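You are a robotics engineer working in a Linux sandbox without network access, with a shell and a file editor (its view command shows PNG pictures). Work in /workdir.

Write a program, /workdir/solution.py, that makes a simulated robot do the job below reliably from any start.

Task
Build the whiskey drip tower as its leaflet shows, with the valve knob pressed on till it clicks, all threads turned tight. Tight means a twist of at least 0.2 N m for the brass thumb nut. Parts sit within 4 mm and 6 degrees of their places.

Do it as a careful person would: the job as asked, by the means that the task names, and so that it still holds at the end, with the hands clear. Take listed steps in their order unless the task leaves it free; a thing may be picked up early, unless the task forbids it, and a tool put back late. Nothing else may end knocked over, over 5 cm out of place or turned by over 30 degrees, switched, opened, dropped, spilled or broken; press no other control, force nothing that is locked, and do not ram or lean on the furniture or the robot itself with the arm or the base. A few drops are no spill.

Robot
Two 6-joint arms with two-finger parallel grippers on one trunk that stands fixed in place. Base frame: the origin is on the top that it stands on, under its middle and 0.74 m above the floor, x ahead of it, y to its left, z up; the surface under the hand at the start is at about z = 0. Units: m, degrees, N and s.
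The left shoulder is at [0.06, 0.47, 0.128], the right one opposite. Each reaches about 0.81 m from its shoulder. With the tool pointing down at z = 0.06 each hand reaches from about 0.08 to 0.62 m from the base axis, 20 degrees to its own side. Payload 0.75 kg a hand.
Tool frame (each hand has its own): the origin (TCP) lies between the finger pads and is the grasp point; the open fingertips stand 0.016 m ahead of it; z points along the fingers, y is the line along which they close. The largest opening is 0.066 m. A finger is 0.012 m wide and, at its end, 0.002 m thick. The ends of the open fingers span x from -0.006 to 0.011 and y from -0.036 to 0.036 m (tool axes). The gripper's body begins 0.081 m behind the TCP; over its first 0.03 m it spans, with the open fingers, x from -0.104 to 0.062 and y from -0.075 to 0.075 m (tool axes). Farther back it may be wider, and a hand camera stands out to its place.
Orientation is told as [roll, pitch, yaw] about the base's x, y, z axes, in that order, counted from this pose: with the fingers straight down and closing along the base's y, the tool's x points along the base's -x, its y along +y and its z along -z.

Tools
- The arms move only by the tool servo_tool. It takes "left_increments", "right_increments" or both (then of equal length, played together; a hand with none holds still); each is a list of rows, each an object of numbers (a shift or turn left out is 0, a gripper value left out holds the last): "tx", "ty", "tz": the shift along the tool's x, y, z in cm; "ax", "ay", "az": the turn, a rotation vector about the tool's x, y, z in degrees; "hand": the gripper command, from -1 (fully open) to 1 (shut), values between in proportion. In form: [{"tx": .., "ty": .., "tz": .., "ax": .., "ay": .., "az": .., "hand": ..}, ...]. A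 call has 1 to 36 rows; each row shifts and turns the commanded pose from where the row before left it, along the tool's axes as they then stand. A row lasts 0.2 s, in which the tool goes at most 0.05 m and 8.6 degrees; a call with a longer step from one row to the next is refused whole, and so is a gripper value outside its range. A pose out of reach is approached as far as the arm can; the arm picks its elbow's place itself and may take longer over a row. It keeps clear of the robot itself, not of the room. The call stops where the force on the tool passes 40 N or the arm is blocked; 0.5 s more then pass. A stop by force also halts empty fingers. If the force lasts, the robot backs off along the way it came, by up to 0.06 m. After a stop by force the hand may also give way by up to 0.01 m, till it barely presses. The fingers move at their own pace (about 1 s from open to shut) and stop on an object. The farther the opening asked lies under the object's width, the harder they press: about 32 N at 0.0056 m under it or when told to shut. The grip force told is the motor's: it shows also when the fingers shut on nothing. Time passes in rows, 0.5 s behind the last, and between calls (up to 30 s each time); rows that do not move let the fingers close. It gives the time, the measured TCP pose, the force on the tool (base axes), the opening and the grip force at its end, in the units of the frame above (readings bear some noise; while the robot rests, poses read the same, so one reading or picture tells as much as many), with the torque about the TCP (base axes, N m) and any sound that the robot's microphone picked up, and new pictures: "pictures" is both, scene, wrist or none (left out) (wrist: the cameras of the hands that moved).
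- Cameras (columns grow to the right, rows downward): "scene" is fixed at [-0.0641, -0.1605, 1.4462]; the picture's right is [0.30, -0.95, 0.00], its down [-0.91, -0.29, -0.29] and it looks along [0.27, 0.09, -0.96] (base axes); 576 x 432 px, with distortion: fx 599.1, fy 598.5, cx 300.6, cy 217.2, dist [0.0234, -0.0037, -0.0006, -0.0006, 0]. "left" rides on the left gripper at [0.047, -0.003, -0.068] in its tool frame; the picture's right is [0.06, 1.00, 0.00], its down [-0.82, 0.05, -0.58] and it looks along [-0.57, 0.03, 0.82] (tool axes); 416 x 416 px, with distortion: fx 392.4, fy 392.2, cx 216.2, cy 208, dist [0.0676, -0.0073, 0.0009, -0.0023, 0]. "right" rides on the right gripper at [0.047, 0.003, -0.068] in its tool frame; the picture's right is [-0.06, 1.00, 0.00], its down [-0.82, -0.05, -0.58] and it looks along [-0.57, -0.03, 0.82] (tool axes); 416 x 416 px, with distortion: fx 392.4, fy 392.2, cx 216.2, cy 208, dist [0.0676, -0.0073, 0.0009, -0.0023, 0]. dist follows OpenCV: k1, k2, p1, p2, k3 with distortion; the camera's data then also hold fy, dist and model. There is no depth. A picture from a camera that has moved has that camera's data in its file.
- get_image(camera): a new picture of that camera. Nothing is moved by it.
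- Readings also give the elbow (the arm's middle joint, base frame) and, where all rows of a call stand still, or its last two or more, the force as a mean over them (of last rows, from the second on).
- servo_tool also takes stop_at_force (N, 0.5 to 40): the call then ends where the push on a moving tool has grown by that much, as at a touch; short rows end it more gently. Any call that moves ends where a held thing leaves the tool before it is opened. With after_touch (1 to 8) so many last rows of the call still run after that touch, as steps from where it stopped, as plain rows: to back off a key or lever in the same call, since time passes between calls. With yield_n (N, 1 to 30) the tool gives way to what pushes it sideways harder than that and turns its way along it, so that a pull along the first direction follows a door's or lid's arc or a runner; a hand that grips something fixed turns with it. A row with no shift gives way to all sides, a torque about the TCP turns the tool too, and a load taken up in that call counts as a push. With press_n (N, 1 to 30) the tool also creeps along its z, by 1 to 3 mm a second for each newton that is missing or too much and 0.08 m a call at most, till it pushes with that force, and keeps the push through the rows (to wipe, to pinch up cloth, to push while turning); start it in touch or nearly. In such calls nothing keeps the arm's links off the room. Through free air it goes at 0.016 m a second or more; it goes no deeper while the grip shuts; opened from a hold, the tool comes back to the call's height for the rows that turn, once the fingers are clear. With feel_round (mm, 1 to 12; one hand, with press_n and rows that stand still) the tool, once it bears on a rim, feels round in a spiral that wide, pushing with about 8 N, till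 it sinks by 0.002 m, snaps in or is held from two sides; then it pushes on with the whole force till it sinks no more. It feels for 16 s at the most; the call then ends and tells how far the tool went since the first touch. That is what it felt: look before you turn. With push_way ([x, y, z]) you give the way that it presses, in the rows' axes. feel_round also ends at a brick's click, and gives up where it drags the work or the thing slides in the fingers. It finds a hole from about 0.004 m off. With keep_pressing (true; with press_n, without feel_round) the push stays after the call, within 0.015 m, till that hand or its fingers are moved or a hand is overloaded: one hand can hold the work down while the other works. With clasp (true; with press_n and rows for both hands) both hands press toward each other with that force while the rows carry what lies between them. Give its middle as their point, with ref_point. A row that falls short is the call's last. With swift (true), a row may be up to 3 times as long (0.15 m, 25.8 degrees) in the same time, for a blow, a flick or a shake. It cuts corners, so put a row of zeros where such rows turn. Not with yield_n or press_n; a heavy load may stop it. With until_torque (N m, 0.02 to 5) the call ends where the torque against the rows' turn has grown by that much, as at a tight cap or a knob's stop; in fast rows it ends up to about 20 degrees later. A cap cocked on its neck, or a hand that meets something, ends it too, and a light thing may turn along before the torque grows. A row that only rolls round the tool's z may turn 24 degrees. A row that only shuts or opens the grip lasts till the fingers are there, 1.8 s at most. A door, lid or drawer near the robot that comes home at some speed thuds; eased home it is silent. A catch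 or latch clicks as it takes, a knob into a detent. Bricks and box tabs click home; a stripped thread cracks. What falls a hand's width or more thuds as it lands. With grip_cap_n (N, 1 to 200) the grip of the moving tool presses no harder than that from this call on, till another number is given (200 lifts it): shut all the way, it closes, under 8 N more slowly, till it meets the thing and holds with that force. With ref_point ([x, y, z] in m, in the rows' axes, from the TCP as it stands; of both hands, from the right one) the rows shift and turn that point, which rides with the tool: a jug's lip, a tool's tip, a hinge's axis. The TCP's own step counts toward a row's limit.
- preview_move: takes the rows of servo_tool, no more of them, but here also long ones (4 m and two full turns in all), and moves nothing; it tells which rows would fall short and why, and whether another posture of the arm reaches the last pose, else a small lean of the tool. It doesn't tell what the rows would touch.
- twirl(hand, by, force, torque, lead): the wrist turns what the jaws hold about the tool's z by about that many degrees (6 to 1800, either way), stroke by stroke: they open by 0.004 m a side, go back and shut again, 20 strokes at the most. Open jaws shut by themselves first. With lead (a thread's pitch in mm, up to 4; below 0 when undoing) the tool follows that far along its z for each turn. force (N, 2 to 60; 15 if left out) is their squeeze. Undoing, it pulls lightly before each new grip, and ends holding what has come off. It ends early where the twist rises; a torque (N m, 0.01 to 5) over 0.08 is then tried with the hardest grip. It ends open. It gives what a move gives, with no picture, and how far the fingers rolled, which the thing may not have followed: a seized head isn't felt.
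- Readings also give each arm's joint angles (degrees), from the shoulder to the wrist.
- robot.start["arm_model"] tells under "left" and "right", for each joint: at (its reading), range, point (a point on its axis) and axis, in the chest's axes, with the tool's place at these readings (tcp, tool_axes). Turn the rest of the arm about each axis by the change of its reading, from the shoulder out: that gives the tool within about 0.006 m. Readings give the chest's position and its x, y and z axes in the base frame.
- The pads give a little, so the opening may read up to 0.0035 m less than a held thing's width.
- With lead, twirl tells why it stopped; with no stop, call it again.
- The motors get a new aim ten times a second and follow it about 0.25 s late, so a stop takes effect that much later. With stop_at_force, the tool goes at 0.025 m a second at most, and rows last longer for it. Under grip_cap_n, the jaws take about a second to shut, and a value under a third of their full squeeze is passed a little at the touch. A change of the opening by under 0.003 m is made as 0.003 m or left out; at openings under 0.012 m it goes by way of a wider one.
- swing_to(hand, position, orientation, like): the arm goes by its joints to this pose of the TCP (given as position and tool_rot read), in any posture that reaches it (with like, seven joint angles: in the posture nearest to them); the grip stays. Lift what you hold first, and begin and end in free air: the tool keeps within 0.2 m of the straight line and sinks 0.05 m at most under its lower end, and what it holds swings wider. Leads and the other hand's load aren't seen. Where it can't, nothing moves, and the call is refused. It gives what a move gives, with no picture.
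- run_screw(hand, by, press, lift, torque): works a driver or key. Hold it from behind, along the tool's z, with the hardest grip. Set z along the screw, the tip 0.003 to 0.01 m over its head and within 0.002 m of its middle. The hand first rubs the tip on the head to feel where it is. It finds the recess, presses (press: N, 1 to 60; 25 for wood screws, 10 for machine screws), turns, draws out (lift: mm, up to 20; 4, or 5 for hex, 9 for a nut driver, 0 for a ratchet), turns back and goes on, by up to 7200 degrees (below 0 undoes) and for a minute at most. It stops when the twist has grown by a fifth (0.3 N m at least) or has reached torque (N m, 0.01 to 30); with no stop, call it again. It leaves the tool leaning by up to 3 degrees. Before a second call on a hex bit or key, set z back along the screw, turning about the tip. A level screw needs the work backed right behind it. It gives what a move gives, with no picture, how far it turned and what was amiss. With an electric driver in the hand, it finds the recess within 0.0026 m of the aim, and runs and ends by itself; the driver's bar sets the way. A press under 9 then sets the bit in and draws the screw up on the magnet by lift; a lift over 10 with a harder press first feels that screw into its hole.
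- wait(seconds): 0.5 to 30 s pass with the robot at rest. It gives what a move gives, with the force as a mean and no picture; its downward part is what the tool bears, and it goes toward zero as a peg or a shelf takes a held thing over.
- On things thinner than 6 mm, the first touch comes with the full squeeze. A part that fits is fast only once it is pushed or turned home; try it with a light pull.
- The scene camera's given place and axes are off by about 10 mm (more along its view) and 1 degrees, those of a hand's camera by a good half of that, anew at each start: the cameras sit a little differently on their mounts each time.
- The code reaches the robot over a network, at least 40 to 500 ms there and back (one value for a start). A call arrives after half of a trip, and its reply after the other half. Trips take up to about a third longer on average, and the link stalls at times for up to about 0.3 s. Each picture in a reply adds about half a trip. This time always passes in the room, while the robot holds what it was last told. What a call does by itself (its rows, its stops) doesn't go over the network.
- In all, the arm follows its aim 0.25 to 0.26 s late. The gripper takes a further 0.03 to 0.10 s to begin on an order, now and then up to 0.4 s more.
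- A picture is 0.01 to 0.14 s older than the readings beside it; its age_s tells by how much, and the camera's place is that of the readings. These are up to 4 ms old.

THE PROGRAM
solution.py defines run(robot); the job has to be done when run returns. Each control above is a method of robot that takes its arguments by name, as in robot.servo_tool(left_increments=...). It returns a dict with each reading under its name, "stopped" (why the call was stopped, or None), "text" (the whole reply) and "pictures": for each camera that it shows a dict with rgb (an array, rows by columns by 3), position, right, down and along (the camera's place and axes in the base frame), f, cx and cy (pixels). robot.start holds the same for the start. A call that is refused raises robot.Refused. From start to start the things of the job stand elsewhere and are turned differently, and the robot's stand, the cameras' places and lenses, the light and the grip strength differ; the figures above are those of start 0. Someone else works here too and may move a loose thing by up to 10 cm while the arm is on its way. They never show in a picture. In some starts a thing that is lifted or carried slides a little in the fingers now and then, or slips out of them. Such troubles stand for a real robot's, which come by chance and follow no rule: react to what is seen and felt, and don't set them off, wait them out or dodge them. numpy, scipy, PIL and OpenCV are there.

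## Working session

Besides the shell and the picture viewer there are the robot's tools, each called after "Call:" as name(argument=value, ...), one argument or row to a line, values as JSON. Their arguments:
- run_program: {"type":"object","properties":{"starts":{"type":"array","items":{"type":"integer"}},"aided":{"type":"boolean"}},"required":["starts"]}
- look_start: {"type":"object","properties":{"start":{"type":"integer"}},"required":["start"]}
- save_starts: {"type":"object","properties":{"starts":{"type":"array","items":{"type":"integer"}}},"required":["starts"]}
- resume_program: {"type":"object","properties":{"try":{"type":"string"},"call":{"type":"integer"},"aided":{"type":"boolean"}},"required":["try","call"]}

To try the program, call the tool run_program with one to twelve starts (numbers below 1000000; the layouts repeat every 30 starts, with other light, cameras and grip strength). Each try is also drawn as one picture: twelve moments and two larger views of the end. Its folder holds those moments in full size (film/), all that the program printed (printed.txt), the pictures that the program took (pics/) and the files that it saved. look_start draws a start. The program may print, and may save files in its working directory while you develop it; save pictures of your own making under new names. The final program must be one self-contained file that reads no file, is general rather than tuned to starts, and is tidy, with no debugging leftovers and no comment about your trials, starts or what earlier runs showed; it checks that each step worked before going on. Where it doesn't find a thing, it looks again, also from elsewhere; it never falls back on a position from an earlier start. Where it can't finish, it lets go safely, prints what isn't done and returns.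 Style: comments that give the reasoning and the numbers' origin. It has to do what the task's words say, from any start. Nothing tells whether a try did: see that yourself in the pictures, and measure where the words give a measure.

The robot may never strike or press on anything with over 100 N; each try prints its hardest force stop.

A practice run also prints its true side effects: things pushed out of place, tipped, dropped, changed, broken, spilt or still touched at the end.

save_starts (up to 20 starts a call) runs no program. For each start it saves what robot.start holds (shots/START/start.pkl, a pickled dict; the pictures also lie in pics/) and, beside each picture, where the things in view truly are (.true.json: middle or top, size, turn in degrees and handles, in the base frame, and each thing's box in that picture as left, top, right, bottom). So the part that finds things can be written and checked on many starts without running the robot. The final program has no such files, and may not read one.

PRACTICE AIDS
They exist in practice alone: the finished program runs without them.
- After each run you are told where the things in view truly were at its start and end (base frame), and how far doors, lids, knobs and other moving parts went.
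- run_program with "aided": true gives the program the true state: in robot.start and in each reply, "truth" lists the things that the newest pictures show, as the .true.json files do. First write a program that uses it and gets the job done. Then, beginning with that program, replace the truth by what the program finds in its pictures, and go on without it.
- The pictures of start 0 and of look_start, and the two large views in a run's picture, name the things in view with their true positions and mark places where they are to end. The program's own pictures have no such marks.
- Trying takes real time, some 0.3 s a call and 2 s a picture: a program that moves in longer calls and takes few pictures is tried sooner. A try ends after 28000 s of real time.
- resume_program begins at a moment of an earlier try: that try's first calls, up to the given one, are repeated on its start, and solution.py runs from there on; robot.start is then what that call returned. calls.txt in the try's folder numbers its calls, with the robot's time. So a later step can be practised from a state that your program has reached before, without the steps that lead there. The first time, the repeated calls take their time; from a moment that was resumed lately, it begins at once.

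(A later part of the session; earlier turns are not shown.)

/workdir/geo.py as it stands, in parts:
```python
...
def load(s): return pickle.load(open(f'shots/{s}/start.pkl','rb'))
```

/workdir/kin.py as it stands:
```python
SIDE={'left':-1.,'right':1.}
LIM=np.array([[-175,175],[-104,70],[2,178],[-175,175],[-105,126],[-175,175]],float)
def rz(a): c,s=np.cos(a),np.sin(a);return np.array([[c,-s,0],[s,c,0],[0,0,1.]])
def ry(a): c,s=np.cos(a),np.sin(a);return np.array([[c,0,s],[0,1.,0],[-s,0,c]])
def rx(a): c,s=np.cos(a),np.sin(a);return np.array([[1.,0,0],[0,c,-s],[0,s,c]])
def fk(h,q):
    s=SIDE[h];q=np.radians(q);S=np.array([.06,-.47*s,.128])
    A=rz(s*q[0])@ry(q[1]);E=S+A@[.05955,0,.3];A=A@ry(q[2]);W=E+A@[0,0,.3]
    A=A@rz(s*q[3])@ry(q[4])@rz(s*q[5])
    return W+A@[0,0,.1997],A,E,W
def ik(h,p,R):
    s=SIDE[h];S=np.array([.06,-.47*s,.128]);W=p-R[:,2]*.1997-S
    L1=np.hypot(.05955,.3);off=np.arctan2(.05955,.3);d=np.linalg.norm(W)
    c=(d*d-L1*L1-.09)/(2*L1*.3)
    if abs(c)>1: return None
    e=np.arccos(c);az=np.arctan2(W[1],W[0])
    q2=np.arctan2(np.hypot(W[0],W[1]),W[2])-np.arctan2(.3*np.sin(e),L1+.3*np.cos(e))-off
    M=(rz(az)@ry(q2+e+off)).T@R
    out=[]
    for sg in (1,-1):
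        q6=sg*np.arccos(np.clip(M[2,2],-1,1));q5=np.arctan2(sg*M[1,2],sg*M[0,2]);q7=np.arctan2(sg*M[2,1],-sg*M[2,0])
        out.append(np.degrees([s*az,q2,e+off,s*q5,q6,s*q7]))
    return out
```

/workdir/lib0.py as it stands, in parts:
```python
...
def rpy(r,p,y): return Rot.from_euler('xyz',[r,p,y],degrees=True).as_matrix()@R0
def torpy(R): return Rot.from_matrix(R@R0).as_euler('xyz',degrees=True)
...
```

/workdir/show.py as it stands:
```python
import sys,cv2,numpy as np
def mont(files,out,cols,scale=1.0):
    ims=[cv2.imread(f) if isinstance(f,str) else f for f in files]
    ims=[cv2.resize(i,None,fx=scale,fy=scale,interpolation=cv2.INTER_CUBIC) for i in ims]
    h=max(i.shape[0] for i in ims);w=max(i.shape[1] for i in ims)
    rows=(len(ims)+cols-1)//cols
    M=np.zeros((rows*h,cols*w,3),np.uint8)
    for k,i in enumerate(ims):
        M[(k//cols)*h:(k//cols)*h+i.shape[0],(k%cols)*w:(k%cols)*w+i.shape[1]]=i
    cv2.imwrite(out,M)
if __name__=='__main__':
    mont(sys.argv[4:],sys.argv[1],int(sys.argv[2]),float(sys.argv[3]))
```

```bash
cd /workdir; cat $(ls -d runs/* | tail -1)/printed.txt | cut -c1-200
```

```text
left t 1.2 to [0.33 0.2  0.32] [0. 0. 0.] err [ 2.3  0.7 -0.6] [0.1 0.2 0.1] None [3.3, -4.1, 2.5] [44.7, 8.2, 0.0, 61.9, 0.1, 110.2, 44.8]
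right t 2.3 to [ 0.3  -0.3   0.32] [0. 0. 0.] err [ 2.9  1.1 -2.6] [-0.2  0.1  0.1] None [3.1, 2.4, 0.8] [35.2, -9.4, 0.0, 83.3, -0.1, 106.4, 35.1]
left t 3.6 to [0.35 0.15 0.2 ] [0. 0. 0.] err [ 1.  -1.2  8.8] [-0.8 -0.7 -0. ] None [1.2, -1.2, 2.2] [47.8, 13.9, 0.0, 75.5, 0.0, 89.6, 47.7]
wait 6.2 [0.3512, 0.1487, 0.2082] [-0.8, -0.8, 0.0] [0.3, -0.5, 2.6] [0.07, 0.11, 0.01] [47.8, 13.9, 0.0, 75.6, 0.0, 89.4, 47.8] None
wait 8.8 [0.3512, 0.1487, 0.2082] [-0.8, -0.8, 0.0] [0.6, -1.0, 2.3] [0.02, 0.13, -0.05] [47.8, 13.9, 0.0, 75.6, 0.0, 89.4, 47.8] None
wait 11.3 [0.3512, 0.1487, 0.2082] [-0.8, -0.8, 0.0] [0.4, -1.1, 2.7] [0.04, 0.1, 0.01] [47.8, 13.9, 0.0, 75.6, 0.0, 89.4, 47.8] None
tz1 12.0 [0.351, 0.1486, 0.2058] [-0.8, -0.7, 0.0] [1.0, -0.6, 1.7] [0.04, 0.11, 0.0] [47.9, 13.9, 0.0, 76.0, 0.0, 89.0, 47.8] None
tz1 12.8 [0.3499, 0.149, 0.202] [-0.6, -0.6, 0.0] [1.8, -1.7, 1.8] [0.06, 0.11, -0.01] [47.9, 13.9, 0.0, 76.8, 0.0, 88.5, 47.9] None
tz1 13.5 [0.3499, 0.1489, 0.1999] [-0.6, -0.6, 0.0] [1.2, -0.8, 1.8] [0.05, 0.07, -0.02] [47.9, 13.9, 0.0, 77.1, 0.0, 88.2, 47.9] None
tz1 14.3 [0.3499, 0.1489, 0.1978] [-0.6, -0.6, 0.0] [0.9, -0.9, 2.7] [0.08, 0.09, -0.03] [47.9, 13.9, 0.0, 77.5, 0.0, 87.8, 47.9] None
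tz1 15.0 [0.3491, 0.1486, 0.1951] [-0.6, -0.6, 0.0] [1.7, -1.5, 1.7] [0.06, 0.13, 0.01] [48.0, 13.9, 0.0, 78.1, 0.0, 87.2, 48.0] None
tz1 15.8 [0.3493, 0.1484, 0.1932] [-0.6, -0.6, 0.0] [1.3, -2.2, 1.9] [0.07, 0.12, -0.02] [48.0, 13.9, 0.0, 78.4, 0.0, 86.9, 48.0] None
tz1 16.5 [0.3491, 0.1485, 0.1914] [-0.6, -0.6, 0.0] [1.1, -1.0, 2.4] [0.05, 0.1, 0.02] [48.0, 13.9, 0.0, 78.8, 0.0, 86.5, 48.0] None
tz1 17.3 [0.349, 0.1487, 0.1895] [-0.6, -0.6, 0.0] [0.6, -1.6, 2.6] [0.06, 0.12, -0.01] [48.0, 13.9, 0.0, 79.1, 0.0, 86.2, 48.0] None
tz-1 18.0 [0.349, 0.1487, 0.1895] [-0.6, -0.6, 0.1] [-0.4, 0.4, 0.5] [-0.11, 0.02, 0.01] [48.0, 13.9, 0.0, 79.2, 0.0, 86.2, 48.0] None
tz-1 18.8 [0.3485, 0.1492, 0.1894] [-0.5, -0.4, 0.1] [-0.2, 0.8, -1.5] [-0.11, -0.03, 0.02] [48.0, 13.9, 0.0, 79.2, 0.0, 86.4, 48.0] None
tz-1 19.5 [0.3477, 0.1503, 0.1902] [-0.2, -0.2, 0.1] [-2.3, 4.2, -1.3] [-0.12, -0.06, 0.04] [48.0, 13.9, 0.0, 79.0, 0.0, 86.9, 48.0] None
tz-1 20.2 [0.3481, 0.1499, 0.192] [-0.2, -0.2, 0.1] [-2.0, 1.6, -1.7] [-0.13, -0.03, 0.02] [48.0, 13.9, 0.0, 78.6, 0.0, 87.2, 48.0] None
tz-1 21.0 [0.3478, 0.1503, 0.1934] [-0.1, -0.1, 0.1] [-3.0, 2.4, -1.9] [-0.13, -0.04, -0.02] [48.0, 13.9, 0.0, 78.4, 0.0, 87.6, 48.0] None
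tz-1 21.8 [0.3477, 0.1503, 0.1951] [-0.1, -0.1, 0.1] [-3.2, 2.3, -1.2] [-0.1, 0.0, -0.01] [48.0, 13.9, 0.0, 78.1, 0.0, 87.9, 48.0] None
tz-1 22.5 [0.3475, 0.1504, 0.1968] [0.0, -0.1, 0.1] [-1.6, 2.4, -2.2] [-0.11, -0.07, -0.01] [48.0, 13.9, 0.0, 77.7, 0.0, 88.4, 48.0] None
tz-1 23.2 [0.3475, 0.1503, 0.199] [0.0, -0.1, 0.1] [-2.5, 2.8, -1.9] [-0.11, -0.04, 0.01] [48.0, 13.9, 0.0, 77.3, 0.0, 88.7, 48.0] None
tz1 24.0 [0.3476, 0.1502, 0.2] [-0.1, -0.1, 0.1] [-0.7, 1.4, -0.6] [0.01, 0.1, -0.03] [48.0, 13.9, 0.0, 77.1, 0.0, 88.8, 48.0] None
tz1 24.7 [0.3489, 0.149, 0.2] [-0.5, -0.5, 0.1] [0.7, -1.0, 2.4] [0.03, 0.11, -0.03] [48.0, 13.9, 0.0, 77.1, 0.0, 88.3, 48.0] None
tz1 25.5 [0.349, 0.1488, 0.1971] [-0.5, -0.5, 0.1] [2.3, -1.3, 1.6] [0.05, 0.1, 0.02] [48.0, 13.9, 0.0, 77.7, 0.0, 87.8, 48.0] None
tz1 26.2 [0.3493, 0.1484, 0.1967] [-0.6, -0.6, 0.1] [0.7, -0.3, 1.8] [0.03, 0.12, 0.01] [48.0, 13.9, 0.0, 77.8, 0.0, 87.6, 48.0] None
tz1 27.1 [0.3499, 0.1482, 0.1966] [-0.7, -0.7, 0.1] [0.7, -1.2, 1.3] [0.07, 0.1, 0.02] [48.0, 13.9, 0.0, 77.8, 0.0, 87.4, 48.0] None
tz1 27.8 [0.3493, 0.1481, 0.1942] [-0.7, -0.6, 0.1] [0.5, -0.5, 1.5] [0.05, 0.1, -0.02] [48.1, 13.9, 0.0, 78.2, 0.0, 87.0, 48.1] None
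tz1 28.6 [0.349, 0.1481, 0.192] [-0.7, -0.6, 0.1] [1.0, -2.2, 1.2] [0.04, 0.11, -0.01] [48.1, 13.9, 0.0, 78.7, 0.0, 86.6, 48.1] None
tz1 29.3 [0.3489, 0.1484, 0.1894] [-0.7, -0.6, 0.1] [1.4, -2.0, 2.3] [0.05, 0.09, -0.01] [48.1, 13.9, 0.0, 79.2, 0.0, 86.1, 48.1] None
tx1 30.1 [0.3482, 0.1487, 0.1869] [-0.5, -0.5, 0.1] [2.4, -2.1, 2.7] [0.02, 0.1, 0.01] [48.1, 13.9, 0.0, 79.6, 0.0, 85.8, 48.1] None
tx1 30.8 [0.346, 0.1489, 0.1841] [-0.3, -0.3, 0.1] [2.9, -3.1, 0.7] [0.06, 0.1, 0.0] [48.3, 13.9, 0.0, 80.2, 0.0, 85.6, 48.3] None
tx1 31.6 [0.345, 0.1481, 0.1836] [-0.2, -0.2, 0.1] [3.1, -2.8, 1.4] [0.06, 0.07, 0.0] [48.5, 13.9, 0.0, 80.3, 0.0, 85.6, 48.6] None
tx1 32.3 [0.3426, 0.1481, 0.1811] [0.1, 0.0, 0.1] [3.7, -4.9, 1.2] [0.06, 0.09, 0.01] [48.7, 13.9, 0.0, 80.7, 0.0, 85.5, 48.8] None
tx1 33.0 [0.3399, 0.147, 0.1807] [0.2, 0.1, 0.0] [4.1, -5.2, 1.5] [0.02, 0.08, 0.0] [49.1, 13.8, 0.0, 81.0, 0.0, 85.5, 49.1] None
tx1 33.8 [0.3371, 0.1475, 0.18] [0.2, 0.1, 0.0] [4.7, -5.9, 1.7] [0.06, 0.07, 0.01] [49.3, 13.4, 0.0, 81.6, 0.0, 85.3, 49.3] None
tx1 34.5 [0.3358, 0.1465, 0.1801] [0.2, 0.1, 0.0] [5.8, -4.4, 0.9] [0.0, 0.06, -0.04] [49.6, 13.4, 0.0, 81.6, 0.0, 85.3, 49.5] None
tx1 35.3 [0.3331, 0.147, 0.1808] [0.2, 0.1, 0.0] [4.8, -5.0, 1.8] [0.09, 0.09, 0.03] [49.8, 12.9, 0.0, 82.2, 0.0, 85.1, 49.8] None
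tx-1 36.0 [0.3331, 0.1469, 0.1807] [0.2, 0.1, 0.0] [3.9, -2.7, 0.3] [-0.04, 0.04, -0.01] [49.8, 12.9, 0.0, 82.2, 0.0, 85.1, 49.8] None
tx-1 36.8 [0.3335, 0.1474, 0.1808] [0.2, 0.1, 0.1] [-1.2, 0.1, -1.9] [-0.12, -0.04, 0.02] [49.7, 12.9, 0.0, 82.2, 0.0, 85.2, 49.8] None
tx-1 37.5 [0.3358, 0.1482, 0.1819] [0.1, 0.0, 0.1] [-2.3, 2.4, -2.7] [-0.13, -0.03, -0.01] [49.4, 12.9, 0.0, 81.9, 0.0, 85.3, 49.5] None
tx-1 38.3 [0.3375, 0.1492, 0.1827] [0.0, -0.1, 0.1] [-2.1, 1.4, -1.6] [-0.11, -0.06, 0.02] [49.2, 12.9, 0.0, 81.8, 0.0, 85.3, 49.2] None
tx-1 39.0 [0.3397, 0.149, 0.185] [-0.3, -0.3, 0.1] [-3.4, 3.5, -2.2] [-0.14, -0.02, 0.0] [49.0, 12.9, 0.0, 81.3, 0.0, 85.4, 49.0] None
tx-1 39.8 [0.3417, 0.1489, 0.1858] [-0.3, -0.4, 0.1] [-3.5, 2.8, -2.5] [-0.08, -0.04, 0.0] [48.7, 13.2, 0.0, 80.8, 0.0, 85.5, 48.8] None
tx-1 40.5 [0.343, 0.1496, 0.185] [-0.3, -0.3, 0.2] [-2.7, 4.2, -2.0] [-0.04, 0.01, -0.01] [48.6, 13.3, 0.0, 80.8, 0.0, 85.5, 48.7] None
tx-1 41.3 [0.3458, 0.1489, 0.1848] [-0.3, -0.4, 0.1] [-3.8, 3.8, -2.6] [-0.12, -0.04, 0.01] [48.4, 13.7, 0.0, 80.3, 0.0, 85.5, 48.5] None
tx1 42.0 [0.3456, 0.1491, 0.1848] [-0.3, -0.3, 0.1] [-1.8, 2.3, -2.3] [-0.11, -0.03, 0.02] [48.4, 13.7, 0.0, 80.3, 0.0, 85.6, 48.5] None
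tx1 42.8 [0.3454, 0.1493, 0.1848] [-0.2, -0.3, 0.1] [-0.1, 0.3, -1.1] [-0.08, -0.03, 0.02] [48.4, 13.7, 0.0, 80.3, 0.0, 85.7, 48.5] None
tx1 43.5 [0.3451, 0.1492, 0.1843] [-0.2, -0.2, 0.1] [3.3, -4.0, 0.9] [0.04, 0.11, -0.02] [48.4, 13.7, 0.0, 80.4, 0.0, 85.7, 48.5] None
tx1 44.3 [0.3426, 0.1486, 0.1826] [0.0, -0.1, 0.1] [3.7, -3.6, 2.1] [0.01, 0.08, -0.02] [48.7, 13.7, 0.0, 80.7, 0.0, 85.6, 48.7] None
tx1 45.0 [0.3405, 0.1489, 0.1805] [0.2, 0.1, 0.1] [4.5, -4.6, 1.2] [0.02, 0.08, -0.03] [48.9, 13.6, 0.0, 81.2, 0.0, 85.4, 48.9] None
tx1 45.8 [0.3379, 0.1479, 0.1802] [0.3, 0.1, 0.0] [3.8, -4.8, 2.1] [0.04, 0.1, -0.01] [49.2, 13.4, 0.0, 81.6, 0.0, 85.3, 49.2] None
tx1 46.5 [0.3358, 0.1491, 0.1814] [0.2, 0.1, 0.0] [3.6, -4.8, -0.4] [0.04, 0.08, 0.03] [49.4, 12.9, 0.0, 82.0, 0.0, 85.3, 49.3] None
tx1 47.2 [0.3338, 0.1485, 0.1813] [0.2, 0.1, 0.0] [3.4, -4.3, 1.5] [0.06, 0.1, 0.0] [49.6, 12.7, 0.0, 82.3, 0.0, 85.2, 49.5] None
ty1 48.0 [0.3329, 0.1497, 0.1815] [0.2, 0.1, 0.0] [4.4, -4.6, 0.6] [0.05, 0.12, -0.01] [49.6, 12.4, 0.0, 82.7, 0.0, 85.1, 49.6] None
ty1 48.8 [0.3316, 0.1512, 0.181] [0.2, 0.1, 0.0] [3.8, -5.6, 1.3] [0.06, 0.1, 0.04] [49.6, 12.1, 0.0, 83.3, 0.0, 84.9, 49.6] None
ty1 49.5 [0.3318, 0.1526, 0.1808] [0.3, 0.1, 0.1] [4.9, -4.1, 1.1] [0.05, 0.13, 0.02] [49.4, 11.9, 0.0, 83.5, 0.0, 84.8, 49.5] None
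ty1 50.2 [0.3322, 0.154, 0.1812] [0.2, 0.1, 0.1] [4.1, -4.9, 1.3] [0.05, 0.12, 0.02] [49.3, 11.7, 0.0, 83.8, 0.0, 84.8, 49.3] None
ty1 51.0 [0.3317, 0.1564, 0.1817] [0.2, 0.1, 0.1] [3.8, -4.5, 0.6] [0.06, 0.1, 0.0] [49.1, 11.3, 0.0, 84.2, 0.0, 84.7, 49.2] None
ty1 51.7 [0.3326, 0.1582, 0.1817] [0.2, 0.1, 0.1] [4.0, -4.2, 1.1] [0.0, 0.09, -0.01] [48.9, 11.1, 0.0, 84.5, 0.0, 84.6, 49.0] None
ty1 52.5 [0.3329, 0.1613, 0.1815] [0.2, 0.1, 0.2] [2.8, -4.4, 2.0] [0.06, 0.11, 0.01] [48.5, 10.7, 0.0, 85.1, 0.0, 84.4, 48.7] None
ty1 53.2 [0.3327, 0.1622, 0.1813] [0.2, 0.1, 0.1] [3.4, -4.9, 0.8] [0.06, 0.07, 0.03] [48.5, 10.6, 0.0, 85.4, 0.0, 84.3, 48.6] None
ty-1 54.0 [0.333, 0.1623, 0.1813] [0.2, 0.1, 0.1] [1.4, -1.7, 0.0] [-0.02, -0.01, 0.03] [48.4, 10.6, 0.0, 85.4, 0.0, 84.3, 48.5] None
ty-1 54.7 [0.333, 0.1623, 0.1813] [0.2, 0.1, 0.1] [-1.0, 0.5, -2.5] [-0.11, -0.05, 0.03] [48.4, 10.6, 0.0, 85.4, 0.0, 84.3, 48.5] None
ty-1 55.5 [0.3319, 0.1611, 0.1815] [0.2, 0.0, 0.1] [-2.0, 2.6, -2.6] [-0.07, -0.02, -0.01] [48.6, 10.6, 0.0, 85.3, 0.0, 84.3, 48.7] None
ty-1 56.2 [0.3319, 0.1593, 0.183] [-0.1, -0.2, 0.1] [-1.9, 3.7, -2.2] [-0.12, -0.05, -0.02] [48.8, 10.6, 0.0, 85.0, 0.0, 84.3, 48.9] None
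ty-1 57.0 [0.3311, 0.1574, 0.1858] [-0.3, -0.3, 0.0] [-2.8, 3.4, -1.8] [-0.13, -0.06, 0.01] [49.1, 10.6, 0.0, 84.5, 0.0, 84.6, 49.0] None
ty-1 57.7 [0.3313, 0.1548, 0.1867] [-0.3, -0.4, 0.0] [-3.2, 4.4, -1.9] [-0.11, -0.03, -0.01] [49.3, 10.9, 0.0, 83.9, 0.0, 84.7, 49.3] None
ty-1 58.5 [0.3308, 0.1526, 0.1861] [-0.3, -0.4, 0.0] [-3.1, 3.5, -1.6] [-0.09, -0.05, 0.03] [49.6, 11.2, 0.0, 83.5, 0.0, 84.8, 49.5] None
ty-1 59.2 [0.3306, 0.1504, 0.1864] [-0.3, -0.3, 0.1] [-3.4, 3.2, -1.8] [-0.09, -0.03, -0.01] [49.8, 11.5, 0.0, 83.1, 0.0, 85.0, 49.8] None
ty1 60.0 [0.3304, 0.1501, 0.1864] [-0.3, -0.3, 0.0] [-1.3, 1.2, -1.9] [-0.04, 0.0, 0.01] [49.8, 11.5, 0.0, 83.1, 0.0, 85.0, 49.8] None
ty1 60.7 [0.3313, 0.1512, 0.186] [-0.3, -0.3, 0.1] [1.6, -2.8, 2.0] [0.04, 0.07, 0.02] [49.6, 11.5, 0.0, 83.1, 0.0, 85.0, 49.7] None
ty1 61.5 [0.3316, 0.1526, 0.1847] [-0.1, -0.2, 0.1] [3.2, -3.4, 1.6] [-0.02, 0.09, 0.01] [49.5, 11.5, 0.0, 83.4, 0.0, 85.0, 49.5] None
ty1 62.2 [0.3319, 0.1544, 0.1831] [0.1, 0.0, 0.1] [3.4, -4.2, 1.9] [0.05, 0.11, -0.01] [49.3, 11.5, 0.0, 83.7, 0.0, 84.9, 49.3] None
ty1 62.9 [0.3315, 0.1567, 0.1823] [0.2, 0.1, 0.1] [4.7, -5.1, 1.3] [0.08, 0.12, 0.0] [49.1, 11.3, 0.0, 84.2, 0.0, 84.8, 49.2] None
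ty1 63.7 [0.3321, 0.1584, 0.1819] [0.2, 0.1, 0.1] [4.0, -4.0, 1.9] [0.04, 0.11, 0.01] [48.9, 11.0, 0.0, 84.6, 0.0, 84.6, 49.0] None
ty1 64.4 [0.3324, 0.1607, 0.1815] [0.2, 0.1, 0.1] [5.0, -4.2, 1.5] [0.06, 0.09, 0.01] [48.7, 10.8, 0.0, 85.1, 0.0, 84.4, 48.8] None
ty1 65.2 [0.3327, 0.1628, 0.1817] [0.2, 0.1, 0.1] [4.0, -5.2, 1.3] [0.04, 0.1, 0.01] [48.4, 10.5, 0.0, 85.4, 0.0, 84.4, 48.5] None
az1 65.9 [0.334, 0.1639, 0.1814] [0.1, 0.2, -0.3] [2.5, -3.4, 0.7] [0.03, -0.05, -0.01] [48.1, 10.5, 0.0, 85.4, 0.1, 84.3, 47.7] None
az1 66.7 [0.3342, 0.1637, 0.1811] [0.0, 0.0, -0.9] [2.8, -2.6, 0.1] [-0.06, -0.04, 0.03] [48.1, 10.4, 0.0, 85.6, 0.0, 84.0, 47.2] None
az1 67.4 [0.334, 0.1642, 0.1811] [0.1, 0.0, -0.9] [2.9, -1.9, -1.3] [-0.17, -0.09, 0.03] [48.1, 10.4, 0.0, 85.6, 0.0, 84.1, 47.2] None
az1 68.2 [0.3337, 0.164, 0.1811] [0.1, 0.1, -1.7] [4.0, -3.1, -0.7] [-0.08, -0.11, 0.0] [48.1, 10.4, 0.0, 85.6, 0.1, 84.2, 46.4] None
az-1 68.9 [0.3337, 0.164, 0.1811] [0.0, 0.1, -1.8] [3.3, -4.0, 0.8] [0.02, -0.04, 0.0] [48.1, 10.4, 0.0, 85.6, 0.1, 84.2, 46.3] None
az-1 69.7 [0.334, 0.1642, 0.1811] [0.1, 0.0, -1.3] [3.2, -3.2, 0.8] [-0.09, 0.02, 0.0] [48.1, 10.4, 0.0, 85.6, 0.0, 84.2, 46.8] None
az-1 70.4 [0.3338, 0.164, 0.1811] [0.1, 0.1, -1.0] [3.7, -2.7, 0.5] [0.03, -0.04, 0.0] [48.1, 10.4, 0.0, 85.6, 0.1, 84.2, 47.1] None
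az-1 71.2 [0.3336, 0.1638, 0.1811] [0.0, 0.2, -0.2] [2.5, -1.8, 0.3] [-0.02, -0.06, -0.02] [48.1, 10.4, 0.0, 85.6, 0.1, 84.2, 47.8] None
ay1 71.9 [0.3336, 0.1638, 0.1811] [0.0, 0.2, -0.2] [3.1, -4.6, 0.2] [0.04, -0.04, -0.03] [48.1, 10.4, 0.0, 85.6, 0.1, 84.2, 47.9] None
ay1 72.7 [0.3319, 0.1647, 0.1817] [0.3, 0.6, -0.2] [0.6, -0.3, -1.3] [-0.09, -0.14, 0.01] [48.1, 10.4, 0.0, 85.6, 0.3, 84.6, 47.9] None
ay1 73.4 [0.3308, 0.1654, 0.1816] [0.0, 1.3, -0.2] [-0.9, 1.6, -2.1] [-0.03, -0.14, 0.02] [47.9, 10.4, 0.0, 85.6, 1.0, 85.0, 47.5] None
ay1 74.1 [0.3305, 0.1652, 0.1836] [0.0, 1.6, -0.2] [-2.9, 3.0, -2.3] [-0.06, -0.13, 0.0] [47.8, 10.4, 0.0, 85.2, 1.2, 85.5, 47.4] None
ay-1 74.9 [0.3302, 0.1651, 0.1837] [-0.1, 1.7, -0.2] [-1.0, 1.0, -1.0] [0.05, 0.0, 0.0] [47.8, 10.4, 0.0, 85.2, 1.3, 85.6, 47.4] None
ay-1 75.6 [0.3315, 0.1646, 0.1836] [-0.3, 1.3, -0.2] [1.0, -0.2, -0.8] [0.07, 0.1, -0.01] [47.8, 10.4, 0.0, 85.2, 1.2, 85.2, 47.4] None
ay-1 76.4 [0.3338, 0.1645, 0.1839] [-0.2, 0.6, -0.3] [3.2, -3.4, 0.4] [0.06, 0.13, -0.04] [47.9, 10.4, 0.0, 85.2, 0.6, 84.8, 47.5] None
ay-1 77.1 [0.3339, 0.1637, 0.1814] [-0.3, 0.3, -0.4] [3.1, -4.5, 0.3] [0.05, 0.07, 0.02] [48.0, 10.4, 0.0, 85.6, 0.4, 84.1, 47.5] None
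ax1 77.9 [0.3341, 0.1636, 0.1813] [-0.3, 0.3, -0.4] [3.7, -4.2, 1.3] [0.05, 0.1, -0.01] [48.0, 10.4, 0.0, 85.6, 0.4, 84.0, 47.5] None
ax1 78.6 [0.3337, 0.1638, 0.1816] [-0.6, 0.0, 0.0] [4.6, -4.5, 1.2] [0.11, 0.01, 0.01] [48.0, 10.0, 0.0, 86.0, 0.5, 83.5, 47.9] None
ax1 79.4 [0.3335, 0.1632, 0.1815] [-1.3, 0.1, 0.0] [5.2, -4.7, 0.8] [0.12, 0.05, 0.0] [47.8, 9.8, 0.0, 86.4, 1.0, 82.9, 47.6] None
ax1 80.1 [0.3336, 0.1626, 0.1823] [-1.6, 0.0, 0.0] [4.2, -4.1, 2.0] [0.1, 0.03, -0.02] [47.8, 9.7, 0.0, 86.4, 1.1, 82.7, 47.6] None
ax-1 80.9 [0.3333, 0.1633, 0.182] [-1.6, 0.0, -0.1] [0.9, -2.9, -0.4] [-0.08, -0.02, 0.0] [47.8, 9.5, 0.0, 86.7, 1.1, 82.6, 47.5] None
ax-1 81.6 [0.332, 0.1646, 0.1818] [-1.2, 0.3, -0.1] [0.6, -0.8, -0.8] [-0.12, -0.06, 0.02] [47.8, 9.5, 0.0, 86.7, 1.1, 83.2, 47.5] None
ax-1 82.4 [0.3322, 0.1658, 0.1818] [-0.7, 0.0, -0.1] [0.6, -0.3, -1.6] [-0.12, -0.04, -0.02] [48.0, 9.5, 0.0, 86.7, 0.5, 83.3, 47.7] None
ax-1 83.1 [0.3317, 0.1662, 0.1839] [-0.4, 0.2, -0.1] [-1.4, 2.8, -2.2] [-0.08, -0.03, 0.0] [48.0, 9.5, 0.0, 86.3, 0.5, 84.1, 47.7] None
still 84.2 [0.3316, 0.1662, 0.1839] [-0.4, 0.2, -0.1] [-2.1, 3.0, -2.7] [-0.1, -0.07, -0.06] [48.0, 9.5, 0.0, 86.3, 0.5, 84.1, 47.7] None
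still 85.4 [0.3316, 0.1662, 0.1839] [-0.4, 0.2, -0.1] [-3.1, 2.8, -2.9] [-0.1, -0.03, 0.02] [48.0, 9.5, 0.0, 86.3, 0.5, 84.1, 47.7] None
still 86.5 [0.3316, 0.1662, 0.1839] [-0.4, 0.2, -0.1] [-2.4, 3.2, -1.5] [-0.14, -0.01, -0.01] [48.0, 9.5, 0.0, 86.3, 0.5, 84.1, 47.7] None
t: 86.5
left_position: [0.3316, 0.1662, 0.1839]
left_tool_rot: [-0.4, 0.2, -0.1]
left_wrist_force: [-2.4, 3.2, -1.5]
left_mean force: [-2.38, 2.9, -2.36]
left_moment: [-0.14, -0.01, -0.01]
left_grip_width: 0.0659
left_grip_force: 0.1
left_joint angles: [48.0, 9.5, 0.0, 86.3, 0.5, 84.1, 47.7]
left_elbow: [0.1328, 0.3891, 0.4141]
right_position: [0.3025, -0.2991, 0.3175]
right_tool_rot: [-0.3, 0.2, 0.1]
right_wrist_force: [2.0, 1.9, 0.3]
right_mean force: [2.45, 1.38, 0.91]
right_moment: [0.05, -0.08, -0.03]
right_grip_width: 0.0659
right_grip_force: 0.0
right_joint angles: [35.2, -9.4, 0.0, 83.3, -0.1, 106.5, 35.1]
right_elbow: [0.0679, -0.4639, 0.4339]
left joints allow a turn about the tool's z of: [220.0, -120.0]
chest position: [0.0, -0.0002, 0.128]
chest axes: [[1.0, 0.0, 0.0], [0.0, 1.0, 0.0], [0.0, 0.0, 1.0]]
real 49.57940864562988
wait 117.1 [0.3317, 0.1662, 0.184] [-0.5, 0.2, -0.1] [-2.9, 2.8, -2.8] [-0.11, -0.04, 0.0] [48.0, 9.5, 0.0, 86.2, 0.5, 84.1, 47.7] None
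t: 117.1
left_position: [0.3317, 0.1662, 0.184]
left_tool_rot: [-0.5, 0.2, -0.1]
left_wrist_force: [-2.9, 2.8, -2.8]
left_mean force: [-2.42, 2.78, -2.14]
left_moment: [-0.11, -0.04, 0.0]
left_grip_width: 0.0659
left_grip_force: 0.1
left_joint angles: [48.0, 9.5, 0.0, 86.2, 0.5, 84.1, 47.7]
left_elbow: [0.1328, 0.3891, 0.4141]
right_position: [0.3025, -0.2991, 0.3175]
right_tool_rot: [-0.3, 0.2, 0.1]
right_wrist_force: [1.6, 2.1, 0.3]
right_mean force: [2.23, 1.44, 0.67]
right_moment: [0.04, -0.1, 0.03]
right_grip_width: 0.0659
right_grip_force: 0.1
right_joint angles: [35.2, -9.4, 0.0, 83.3, -0.1, 106.5, 35.1]
right_elbow: [0.0679, -0.4639, 0.4339]
chest position: [0.0, -0.0002, 0.128]
chest axes: [[1.0, 0.0, 0.0], [0.0, 1.0, 0.0], [0.0, 0.0, 1.0]]
real 13.796200037002563
taken ['stopped', 'text', 'taken', 'pictures']
real 0.4760415554046631
left hand would fall short: row 2 (row 2: joint 5 at its end (1 is at the shoulder); short by 0.171 m and 0.0 degrees; no clear posture reaches the last pose from here) ['stopped', 'text', 'left hand 
0.5 118.6 0.0162 0.1
0 119.7 0.0331 0.1
-0.5 120.7 0.0493 0.1
1 122.0 0.0 26.1
-1 124.0 0.0659 0.1
```

```bash
cd /workdir; cat > lib1.py <<'E'
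def ori(phi,th): return rz(np.radians(phi))@ry(np.radians(180-th))@rz(np.pi)
def ik1(h,p,R):
    q=ik(h,np.array(p,float),R)
    if q is None: return None
    q=q[0]
    return q if (q>LIM[:,0]+3).all() and (q<LIM[:,1]-3).all() and q[2]>22 else None
def rvec(R): return Rot.from_matrix(R).as_rotvec()
class D:
    def __init__(s,robot):
        s.r=robot;s.last=robot.start;s.log=[];s.cmd={h:s.pose(h) for h in SIDE};s.f=open('log.txt','w')
    def say(s,*a): print(*a,file=s.f,flush=True)
    def pose(s,h): return np.array(s.last[h+'_position']),rpy(*s.last[h+'_tool_rot'])
    def q(s,h): return np.delete(np.array(s.last[h+'_joint angles']),2)
    def play(s,h,poses,hand=None,pic='none',**k):
        rows=[];p,R=s.cmd[h]
        for p1,R1 in poses:
            t=R.T@(p1-p)*100;a=np.degrees(rvec(R.T@R1));p,R=p1,R1
            d=dict(zip(('tx','ty','tz','ax','ay','az'),map(float,[*t,*a])))
            if hand is not None:d['hand']=hand
            rows.append(d)
        for i in range(0,len(rows),36):
            s.last=r=s.r.servo_tool(**{h+'_increments':rows[i:i+36]},pictures=pic if i+36>=len(rows) else 'none',**k)
            if r['stopped']: break
        s.cmd[h]=(p,R) if not r['stopped'] else s.pose(h)
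        q,Q=s.pose(h)
        s.say(h,r['t'],q,torpy(Q).round(1),'err',((q-p)*1000).round(1),np.degrees(rvec(Q@R.T)).round(1),r['stopped'],r[h+'_wrist_force'],r[h+'_grip_width'],r[h+'_grip_force'],[l for l in r['text'].split('\n') if not l.startswith(('left_','right_','chest','t:','left joints','right joints'))])
        if pic!='none': s.keep(h,r)
        return r
    def keep(s,h,r): s.log.append(dict(r,h=h,cmd=s.cmd[h]))
    def save(s): pickle.dump(s.log,open('log.pkl','wb'))
    def line(s,h,p,R=None,v=.04,w=8,**k):
        p0,Ra=s.cmd[h];R=Ra if R is None else R;p=np.array(p,float);rv=rvec(Ra.T@R)
        n=int(max(1,np.ceil(np.linalg.norm(p-p0)/v),np.ceil(np.degrees(np.linalg.norm(rv))/w)))
        return s.play(h,[(p0+(p-p0)*i/n,Ra@Rot.from_rotvec(rv*i/n).as_matrix()) for i in range(1,n+1)],**k)
    def joint(s,h,p,R,**k):
        q0=ik(h,*s.cmd[h])[0];q1=ik(h,np.array(p,float),R)[0];z0,z1=s.cmd[h][0][2],p[2]
        for n in range(1,200):
            P=[fk(h,q0+(q1-q0)*i/n)[:2] for i in range(n+1)]
            if all(np.linalg.norm(a[0]-b[0])<.045 and np.linalg.norm(rvec(a[1].T@b[1]))<np.radians(8.3) for a,b in zip(P,P[1:])): break
        return s.play(h,P[1:],**k)
    def grip(s,h,w,**k): return s.play(h,[s.cmd[h]],hand=float(np.clip(1-w/.033,-1,1)),**k)
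E
cat > e3.py <<'E'
def run(robot):
    d=D(robot);rng=np.random.default_rng(1)
    foot=[t for t in robot.start['truth'] if t['name']=='tower foot'][0]
    c=np.array(foot['centre']);c[2]=.02
    for h in SIDE: d.line(h,d.cmd[h][0]*[1,1,0]+[0,0,.33])
    for h in SIDE: d.line(h,[.3,-.42*SIDE[h],.3])
    for h in SIDE:
        L=[]
        while len(L)<36:
            p=np.array([rng.uniform(.1,.5),-SIDE[h]*rng.uniform(-.05,.35),rng.uniform(.12,.38)])
            if p[2]<.3 and np.hypot(*(p-c)[:2])<.27 or p[2]<.2: continue
            R=ori(rng.uniform(-180,180),rng.uniform(-50,70))
            q=ik1(h,p,R)
            if q is None or abs(q[3])>70 or q[4]<20: continue
            cam=p+R@[.047,0,-.068];al=R@[-.57,0,.82];v=c-cam
            if v@al/np.linalg.norm(v)<np.cos(np.radians(14)) or np.linalg.norm(v)>.5 or -v[2]/np.linalg.norm(v)<.6: continue
            if (p+R@[-.104,0,-.081])[2]<.29: continue
            L.append((q,p,R))
        L.sort(key=lambda a:a[0][5])
        for q,p,R in L:
            d.joint(h,p,R);d.last=r=robot.wait(seconds=.5);r['pictures']=robot.get_image(camera=h)['pictures'];d.keep(h,r)
        d.joint(h,[.3,-.42*SIDE[h],.3],ori(180,0))
    d.save()
E
cat lib0.py kin.py lib1.py e3.py > solution.py; python3 -c "
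from solution import *
print(ori(180,0).round(2));print(ori(0,35).round(2))"
```

```text
[[-1.  0. -0.]
 [ 0.  1.  0.]
 [ 0.  0. -1.]]
[[ 0.82  0.    0.57]
 [ 0.   -1.    0.  ]
 [ 0.57  0.   -0.82]]
```

Call:
run_program(
  starts=[9,39,21],
  aided=true,
)

```text
start 9: the program ran to its end; ended at 211 s after 222 calls; force stops 0; side effects: none; picture: runs/007_start9/film.png
truly, at the start (base frame, m): tower foot middle [0.225, 0.007, 0.125], turned 2.0 degrees; catch flask middle [0.242, -0.35, 0.042], turned -155.0 degrees; short copper spacer middle [0.275, 0.175, 0.052], turned -90.0 degrees; long black spacer middle [0.325, 0.2, 0.062], turned -90.0 degrees; short copper spacer middle [0.275, 0.225, 0.052], turned -90.0 degrees; long black spacer middle [0.325, 0.25, 0.062], turned -90.0 degrees; short copper spacer middle [0.275, 0.275, 0.052], turned -90.0 degrees; long black spacer middle [0.325, 0.3, 0.062], turned -90.0 degrees; walnut tower deck middle [0.458, 0.366, 0.024], turned -90.0 degrees; walnut tower deck middle [0.458, 0.214, 0.024], turned -90.0 degrees; clear spice jar middle [0.449, -0.05, 0.035], turned 14.0 degrees; stem filter middle [0.44, -0.215, 0.047], turned -132.0 degrees; spice basket middle [0.612, -0.325, 0.028], turned -1.0 degrees; amber whiskey tank middle [0.276, -0.205, 0.049], turned -3.0 degrees; valve rod middle [0.49, -0.27, 0.057], turned -90.0 degrees; tank lid middle [0.453, -0.431, 0.015], turned 54.0 degrees
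truly, at the end (base frame, m): tower foot middle [0.225, 0.007, 0.125], turned 2.0 degrees; catch flask middle [0.242, -0.35, 0.042], turned -155.0 degrees; short copper spacer middle [0.275, 0.175, 0.052], turned -90.0 degrees; long black spacer middle [0.325, 0.2, 0.062], turned -90.0 degrees; short copper spacer middle [0.275, 0.225, 0.052], turned -90.0 degrees; long black spacer middle [0.325, 0.25, 0.062], turned -90.0 degrees; short copper spacer middle [0.275, 0.275, 0.052], turned -90.0 degrees; long black spacer middle [0.325, 0.3, 0.062], turned -90.0 degrees; walnut tower deck middle [0.458, 0.366, 0.024], turned -90.0 degrees; walnut tower deck middle [0.458, 0.214, 0.024], turned -90.0 degrees; clear spice jar middle [0.449, -0.05, 0.035], turned 14.0 degrees; stem filter middle [0.44, -0.215, 0.047], turned -132.0 degrees; spice basket middle [0.612, -0.325, 0.028], turned -1.0 degrees; amber whiskey tank middle [0.276, -0.205, 0.049], turned -3.0 degrees; valve rod middle [0.49, -0.27, 0.057], turned -90.0 degrees; tank lid middle [0.453, -0.431, 0.015], turned 54.0 degrees

start 39: the program ran to its end; ended at 254 s after 222 calls; force stops 0; side effects: none; picture: runs/007_start39/film.png
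truly, at the start (base frame, m): tower foot middle [0.225, 0.007, 0.125], turned 2.0 degrees; catch flask middle [0.242, -0.35, 0.042], turned -155.0 degrees; short copper spacer middle [0.275, 0.175, 0.052], turned -90.0 degrees; long black spacer middle [0.325, 0.2, 0.062], turned -90.0 degrees; short copper spacer middle [0.275, 0.225, 0.052], turned -90.0 degrees; long black spacer middle [0.325, 0.25, 0.062], turned -90.0 degrees; short copper spacer middle [0.275, 0.275, 0.052], turned -90.0 degrees; walnut tower deck middle [0.458, 0.366, 0.024], turned -90.0 degrees; walnut tower deck middle [0.458, 0.214, 0.024], turned -90.0 degrees; clear spice jar middle [0.449, -0.05, 0.035], turned 14.0 degrees; stem filter middle [0.44, -0.215, 0.047], turned -132.0 degrees; spice basket middle [0.612, -0.325, 0.028], turned -1.0 degrees; drip spreader middle [0.222, -0.467, 0.008], turned 83.0 degrees; amber whiskey tank middle [0.276, -0.205, 0.049], turned -3.0 degrees; valve rod middle [0.49, -0.27, 0.057], turned -90.0 degrees; tank lid middle [0.453, -0.431, 0.015], turned 54.0 degrees
truly, at the end (base frame, m): tower foot middle [0.225, 0.007, 0.125], turned 2.0 degrees; catch flask middle [0.242, -0.35, 0.042], turned -155.0 degrees; short copper spacer middle [0.275, 0.175, 0.052], turned -90.0 degrees; long black spacer middle [0.325, 0.2, 0.062], turned -90.0 degrees; short copper spacer middle [0.275, 0.225, 0.052], turned -90.0 degrees; long black spacer middle [0.325, 0.25, 0.062], turned -90.0 degrees; short copper spacer middle [0.275, 0.275, 0.052], turned -90.0 degrees; long black spacer middle [0.325, 0.3, 0.062], turned -90.0 degrees; walnut tower deck middle [0.458, 0.366, 0.024], turned -90.0 degrees; walnut tower deck middle [0.458, 0.214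, 0.024], turned -90.0 degrees; clear spice jar middle [0.449, -0.05, 0.035], turned 14.0 degrees; stem filter middle [0.44, -0.215, 0.047], turned -132.0 degrees; spice basket middle [0.612, -0.325, 0.028], turned -1.0 degrees; drip spreader middle [0.222, -0.467, 0.008], turned 83.0 degrees; amber whiskey tank middle [0.276, -0.205, 0.049], turned -3.0 degrees; valve rod middle [0.49, -0.27, 0.057], turned -90.0 degrees

start 21: the program ran to its end; ended at 217 s after 222 calls; force stops 0; side effects: none; picture: runs/007_start21/film.png
truly, at the start (base frame, m): tower foot middle [0.265, -0.002, 0.125], turned -10.0 degrees; catch flask middle [0.181, -0.274, 0.034], turned 163.0 degrees; short copper spacer middle [0.275, 0.175, 0.052], turned -90.0 degrees; long black spacer middle [0.325, 0.2, 0.062], turned -90.0 degrees; short copper spacer middle [0.275, 0.225, 0.052], turned -90.0 degrees; long black spacer middle [0.325, 0.25, 0.062], turned -90.0 degrees; short copper spacer middle [0.275, 0.275, 0.052], turned -90.0 degrees; long black spacer middle [0.325, 0.3, 0.062], turned -90.0 degrees; walnut tower deck middle [0.458, 0.366, 0.024], turned -90.0 degrees; walnut tower deck middle [0.458, 0.214, 0.024], turned -90.0 degrees; clear spice jar middle [0.138, -0.147, 0.035], turned 13.0 degrees; stem filter middle [0.608, -0.292, 0.039], turned -47.0 degrees; spice basket middle [0.389, -0.494, 0.028], turned -86.0 degrees; drip spreader middle [0.263, -0.187, 0.016], turned 165.0 degrees; amber whiskey tank middle [0.415, 0.076, 0.041], turned 179.0 degrees; valve rod middle [0.49, -0.27, 0.057], turned -90.0 degrees
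truly, at the end (base frame, m): tower foot middle [0.338, 0.112, 0.129], turned -17.0 degrees; catch flask middle [0.181, -0.274, 0.034], turned 163.0 degrees; short copper spacer middle [0.3, 0.22, 0.052], turned -88.0 degrees; long black spacer middle [0.351, 0.242, 0.062], turned -92.0 degrees; short copper spacer middle [0.301, 0.269, 0.052], turned -92.0 degrees; long black spacer middle [0.353, 0.292, 0.062], turned -92.0 degrees; short copper spacer middle [0.303, 0.319, 0.052], turned -92.0 degrees; long black spacer middle [0.354, 0.342, 0.062], turned -92.0 degrees; walnut tower deck middle [0.489, 0.402, 0.024], turned -92.0 degrees; walnut tower deck middle [0.482, 0.25, 0.024], turned -92.0 degrees; clear spice jar middle [0.138, -0.147, 0.035], turned 13.0 degrees; stem filter middle [0.608, -0.292, 0.039], turned -47.0 degrees; spice basket middle [0.389, -0.494, 0.028], turned -86.0 degrees; drip spreader middle [0.263, -0.187, 0.016], turned 165.0 degrees; amber whiskey tank middle [0.485, 0.048, 0.029], turned -86.0 degrees; valve rod middle [0.49, -0.27, 0.057], turned -90.0 degrees
```

```bash
cd /workdir; ls -lt --time-style=full-iso runs | head -5; ls -l --time-style=full-iso runs/00[789]*/{solution.py,log.pkl}; grep -v "None" runs/007*/log.txt | cut -c1-300 | head
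```

```text
total 28
drwxr-xr-x 4 agent agent 4096 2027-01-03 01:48:15.252933018 +0000 007_start39
drwxr-xr-x 4 agent agent 4096 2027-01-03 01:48:14.060932968 +0000 007_start21
drwxr-xr-x 4 agent agent 4096 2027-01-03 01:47:53.500932101 +0000 007_start9
drwxr-xr-x 4 agent agent 4096 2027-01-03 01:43:03.900919886 +0000 006_start9
-rw-r--r-- 1 agent agent 37736647 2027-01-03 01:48:06.452932647 +0000 runs/007_start21/log.pkl
-rw-r--r-- 1 agent agent     6385 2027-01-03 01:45:20.281410298 +0000 runs/007_start21/solution.py
-rw-r--r-- 1 agent agent 37729361 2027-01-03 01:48:07.604932696 +0000 runs/007_start39/log.pkl
-rw-r--r-- 1 agent agent     6385 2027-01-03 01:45:19.764696469 +0000 runs/007_start39/solution.py
-rw-r--r-- 1 agent agent 37729425 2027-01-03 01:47:46.332931798 +0000 runs/007_start9/log.pkl
-rw-r--r-- 1 agent agent     6385 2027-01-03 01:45:19.924392843 +0000 runs/007_start9/solution.py
runs/007_start21/log.txt:right 173.1 [ 0.1276 -0.2395  0.2545] [-0.8  1.4 55.8] err [ 0.5  2.6 -3. ] [-1.  -0.3  0. ] stopped in row 2 (right hand): the arm was blocked (upper arm on something outside); the commanded pose is now the measured one [-0.2, -1.1, -0.9] 0.066 0.0 ['the right upper arm lea
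```

```bash
cd /workdir; grep -v "\[\]$" runs/007_start21/log.txt | cut -c1-600 | head -5; df -h . | tail -1
```

```text
left 1.0 [0.3473 0.0582 0.2646] [ 0.3  0.2 -0.3] err [ -0.4   0.6 -65.4] [-0.5 -0.4  0. ] None [-2.1, 2.4, -2.0] 0.066 0.1 ['left hand out of reach, approached as far as the arm can: row 2 (row 2: joint 5 at its end (1 is at the shoulder); short by 0.033 m and 0.0 degrees)', 'head pan, tilt: [-2.6, 57.6]']
right 2.2 [ 0.3592 -0.2103  0.33  ] [-0.6  0.6  0.3] err [-1.2 -0.8  0. ] [0. 0. 0.] None [-4.3, -4.3, -4.2] 0.066 0.0 ['head pan, tilt: [-2.6, 57.6]']
left 5.0 [0.2993 0.4202 0.2292] [-0.   0.7 -0.2] err [ -0.7   0.2 -70.8] [-0.8  0.1  0.1] None [3.4, -0.1, 2.0] 0.066 0.0 ['head pan, tilt: [-2.6, 57.6]']
right 6.8 [ 0.301  -0.4183  0.3002] [-0.2  1.   0.3] err [1.  1.7 0.2] [ 0.4  0.4 -0. ] None [3.8, 0.8, 2.4] 0.066 0.0 ['head pan, tilt: [-2.6, 57.6]']
left 13.3 [ 0.287  -0.0242  0.2552] [ -0.3  43.1 124.8] err [ -2.2   5.4 -70. ] [ 0.3 -0.1  0.3] None [-2.6, 4.2, -1.8] 0.066 0.1 ['head pan, tilt: [-2.6, 57.6]']
/dev/vda        252G  1.7G   80G   3% /
```

View /workdir/runs/007_start21/film.png

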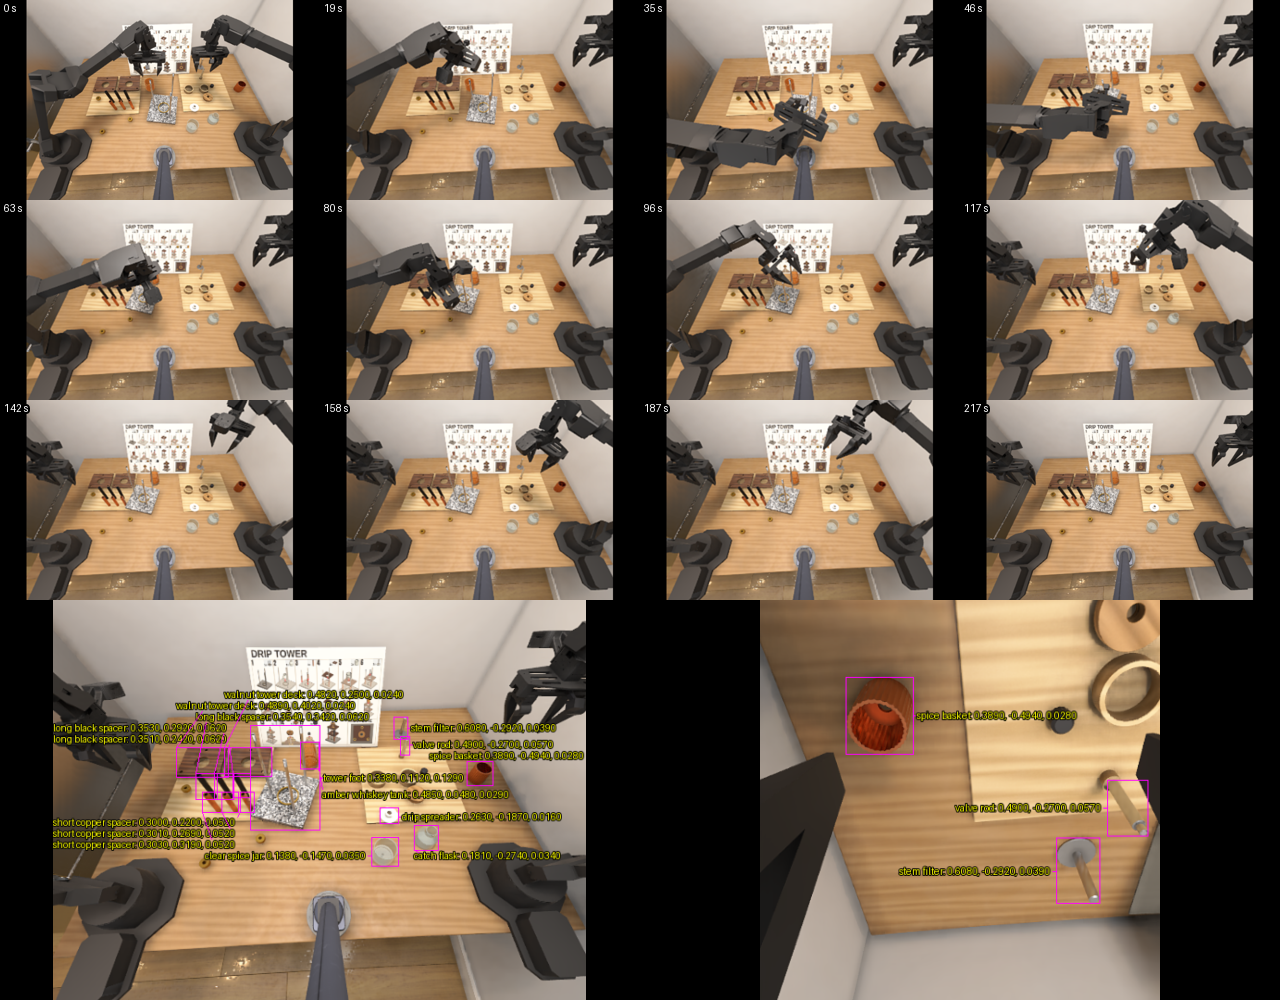

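```bash
cd /workdir; grep -h "upper arm" runs/007_start21/log.txt | cut -c200-900; grep -c reach runs/007_start{9,39}/log.txt; python3 -c "
import pickle,cv2
from show import mont
L=pickle.load(open('runs/007_start9/log.pkl','rb'))
mont([l['pictures'][l['h']]['rgb'][...,::-1].copy() for l in L[::6]],'v/a.png',4,1)"
```

```text
 now the measured one [-0.2, -1.1, -0.9] 0.066 0.0 ['the right upper arm leant on something, up to 43 N', 'head pan, tilt: [-2.6, 57.6]', 'hardest press of base, trunk or arm so far: 43 N', 'stops so far: 1', 'stopped in row 2 (right hand): the arm was blocked (upper arm on something outside); the commanded pose is now the measured one']
runs/007_start9/log.txt:1
runs/007_start39/log.txt:0
```

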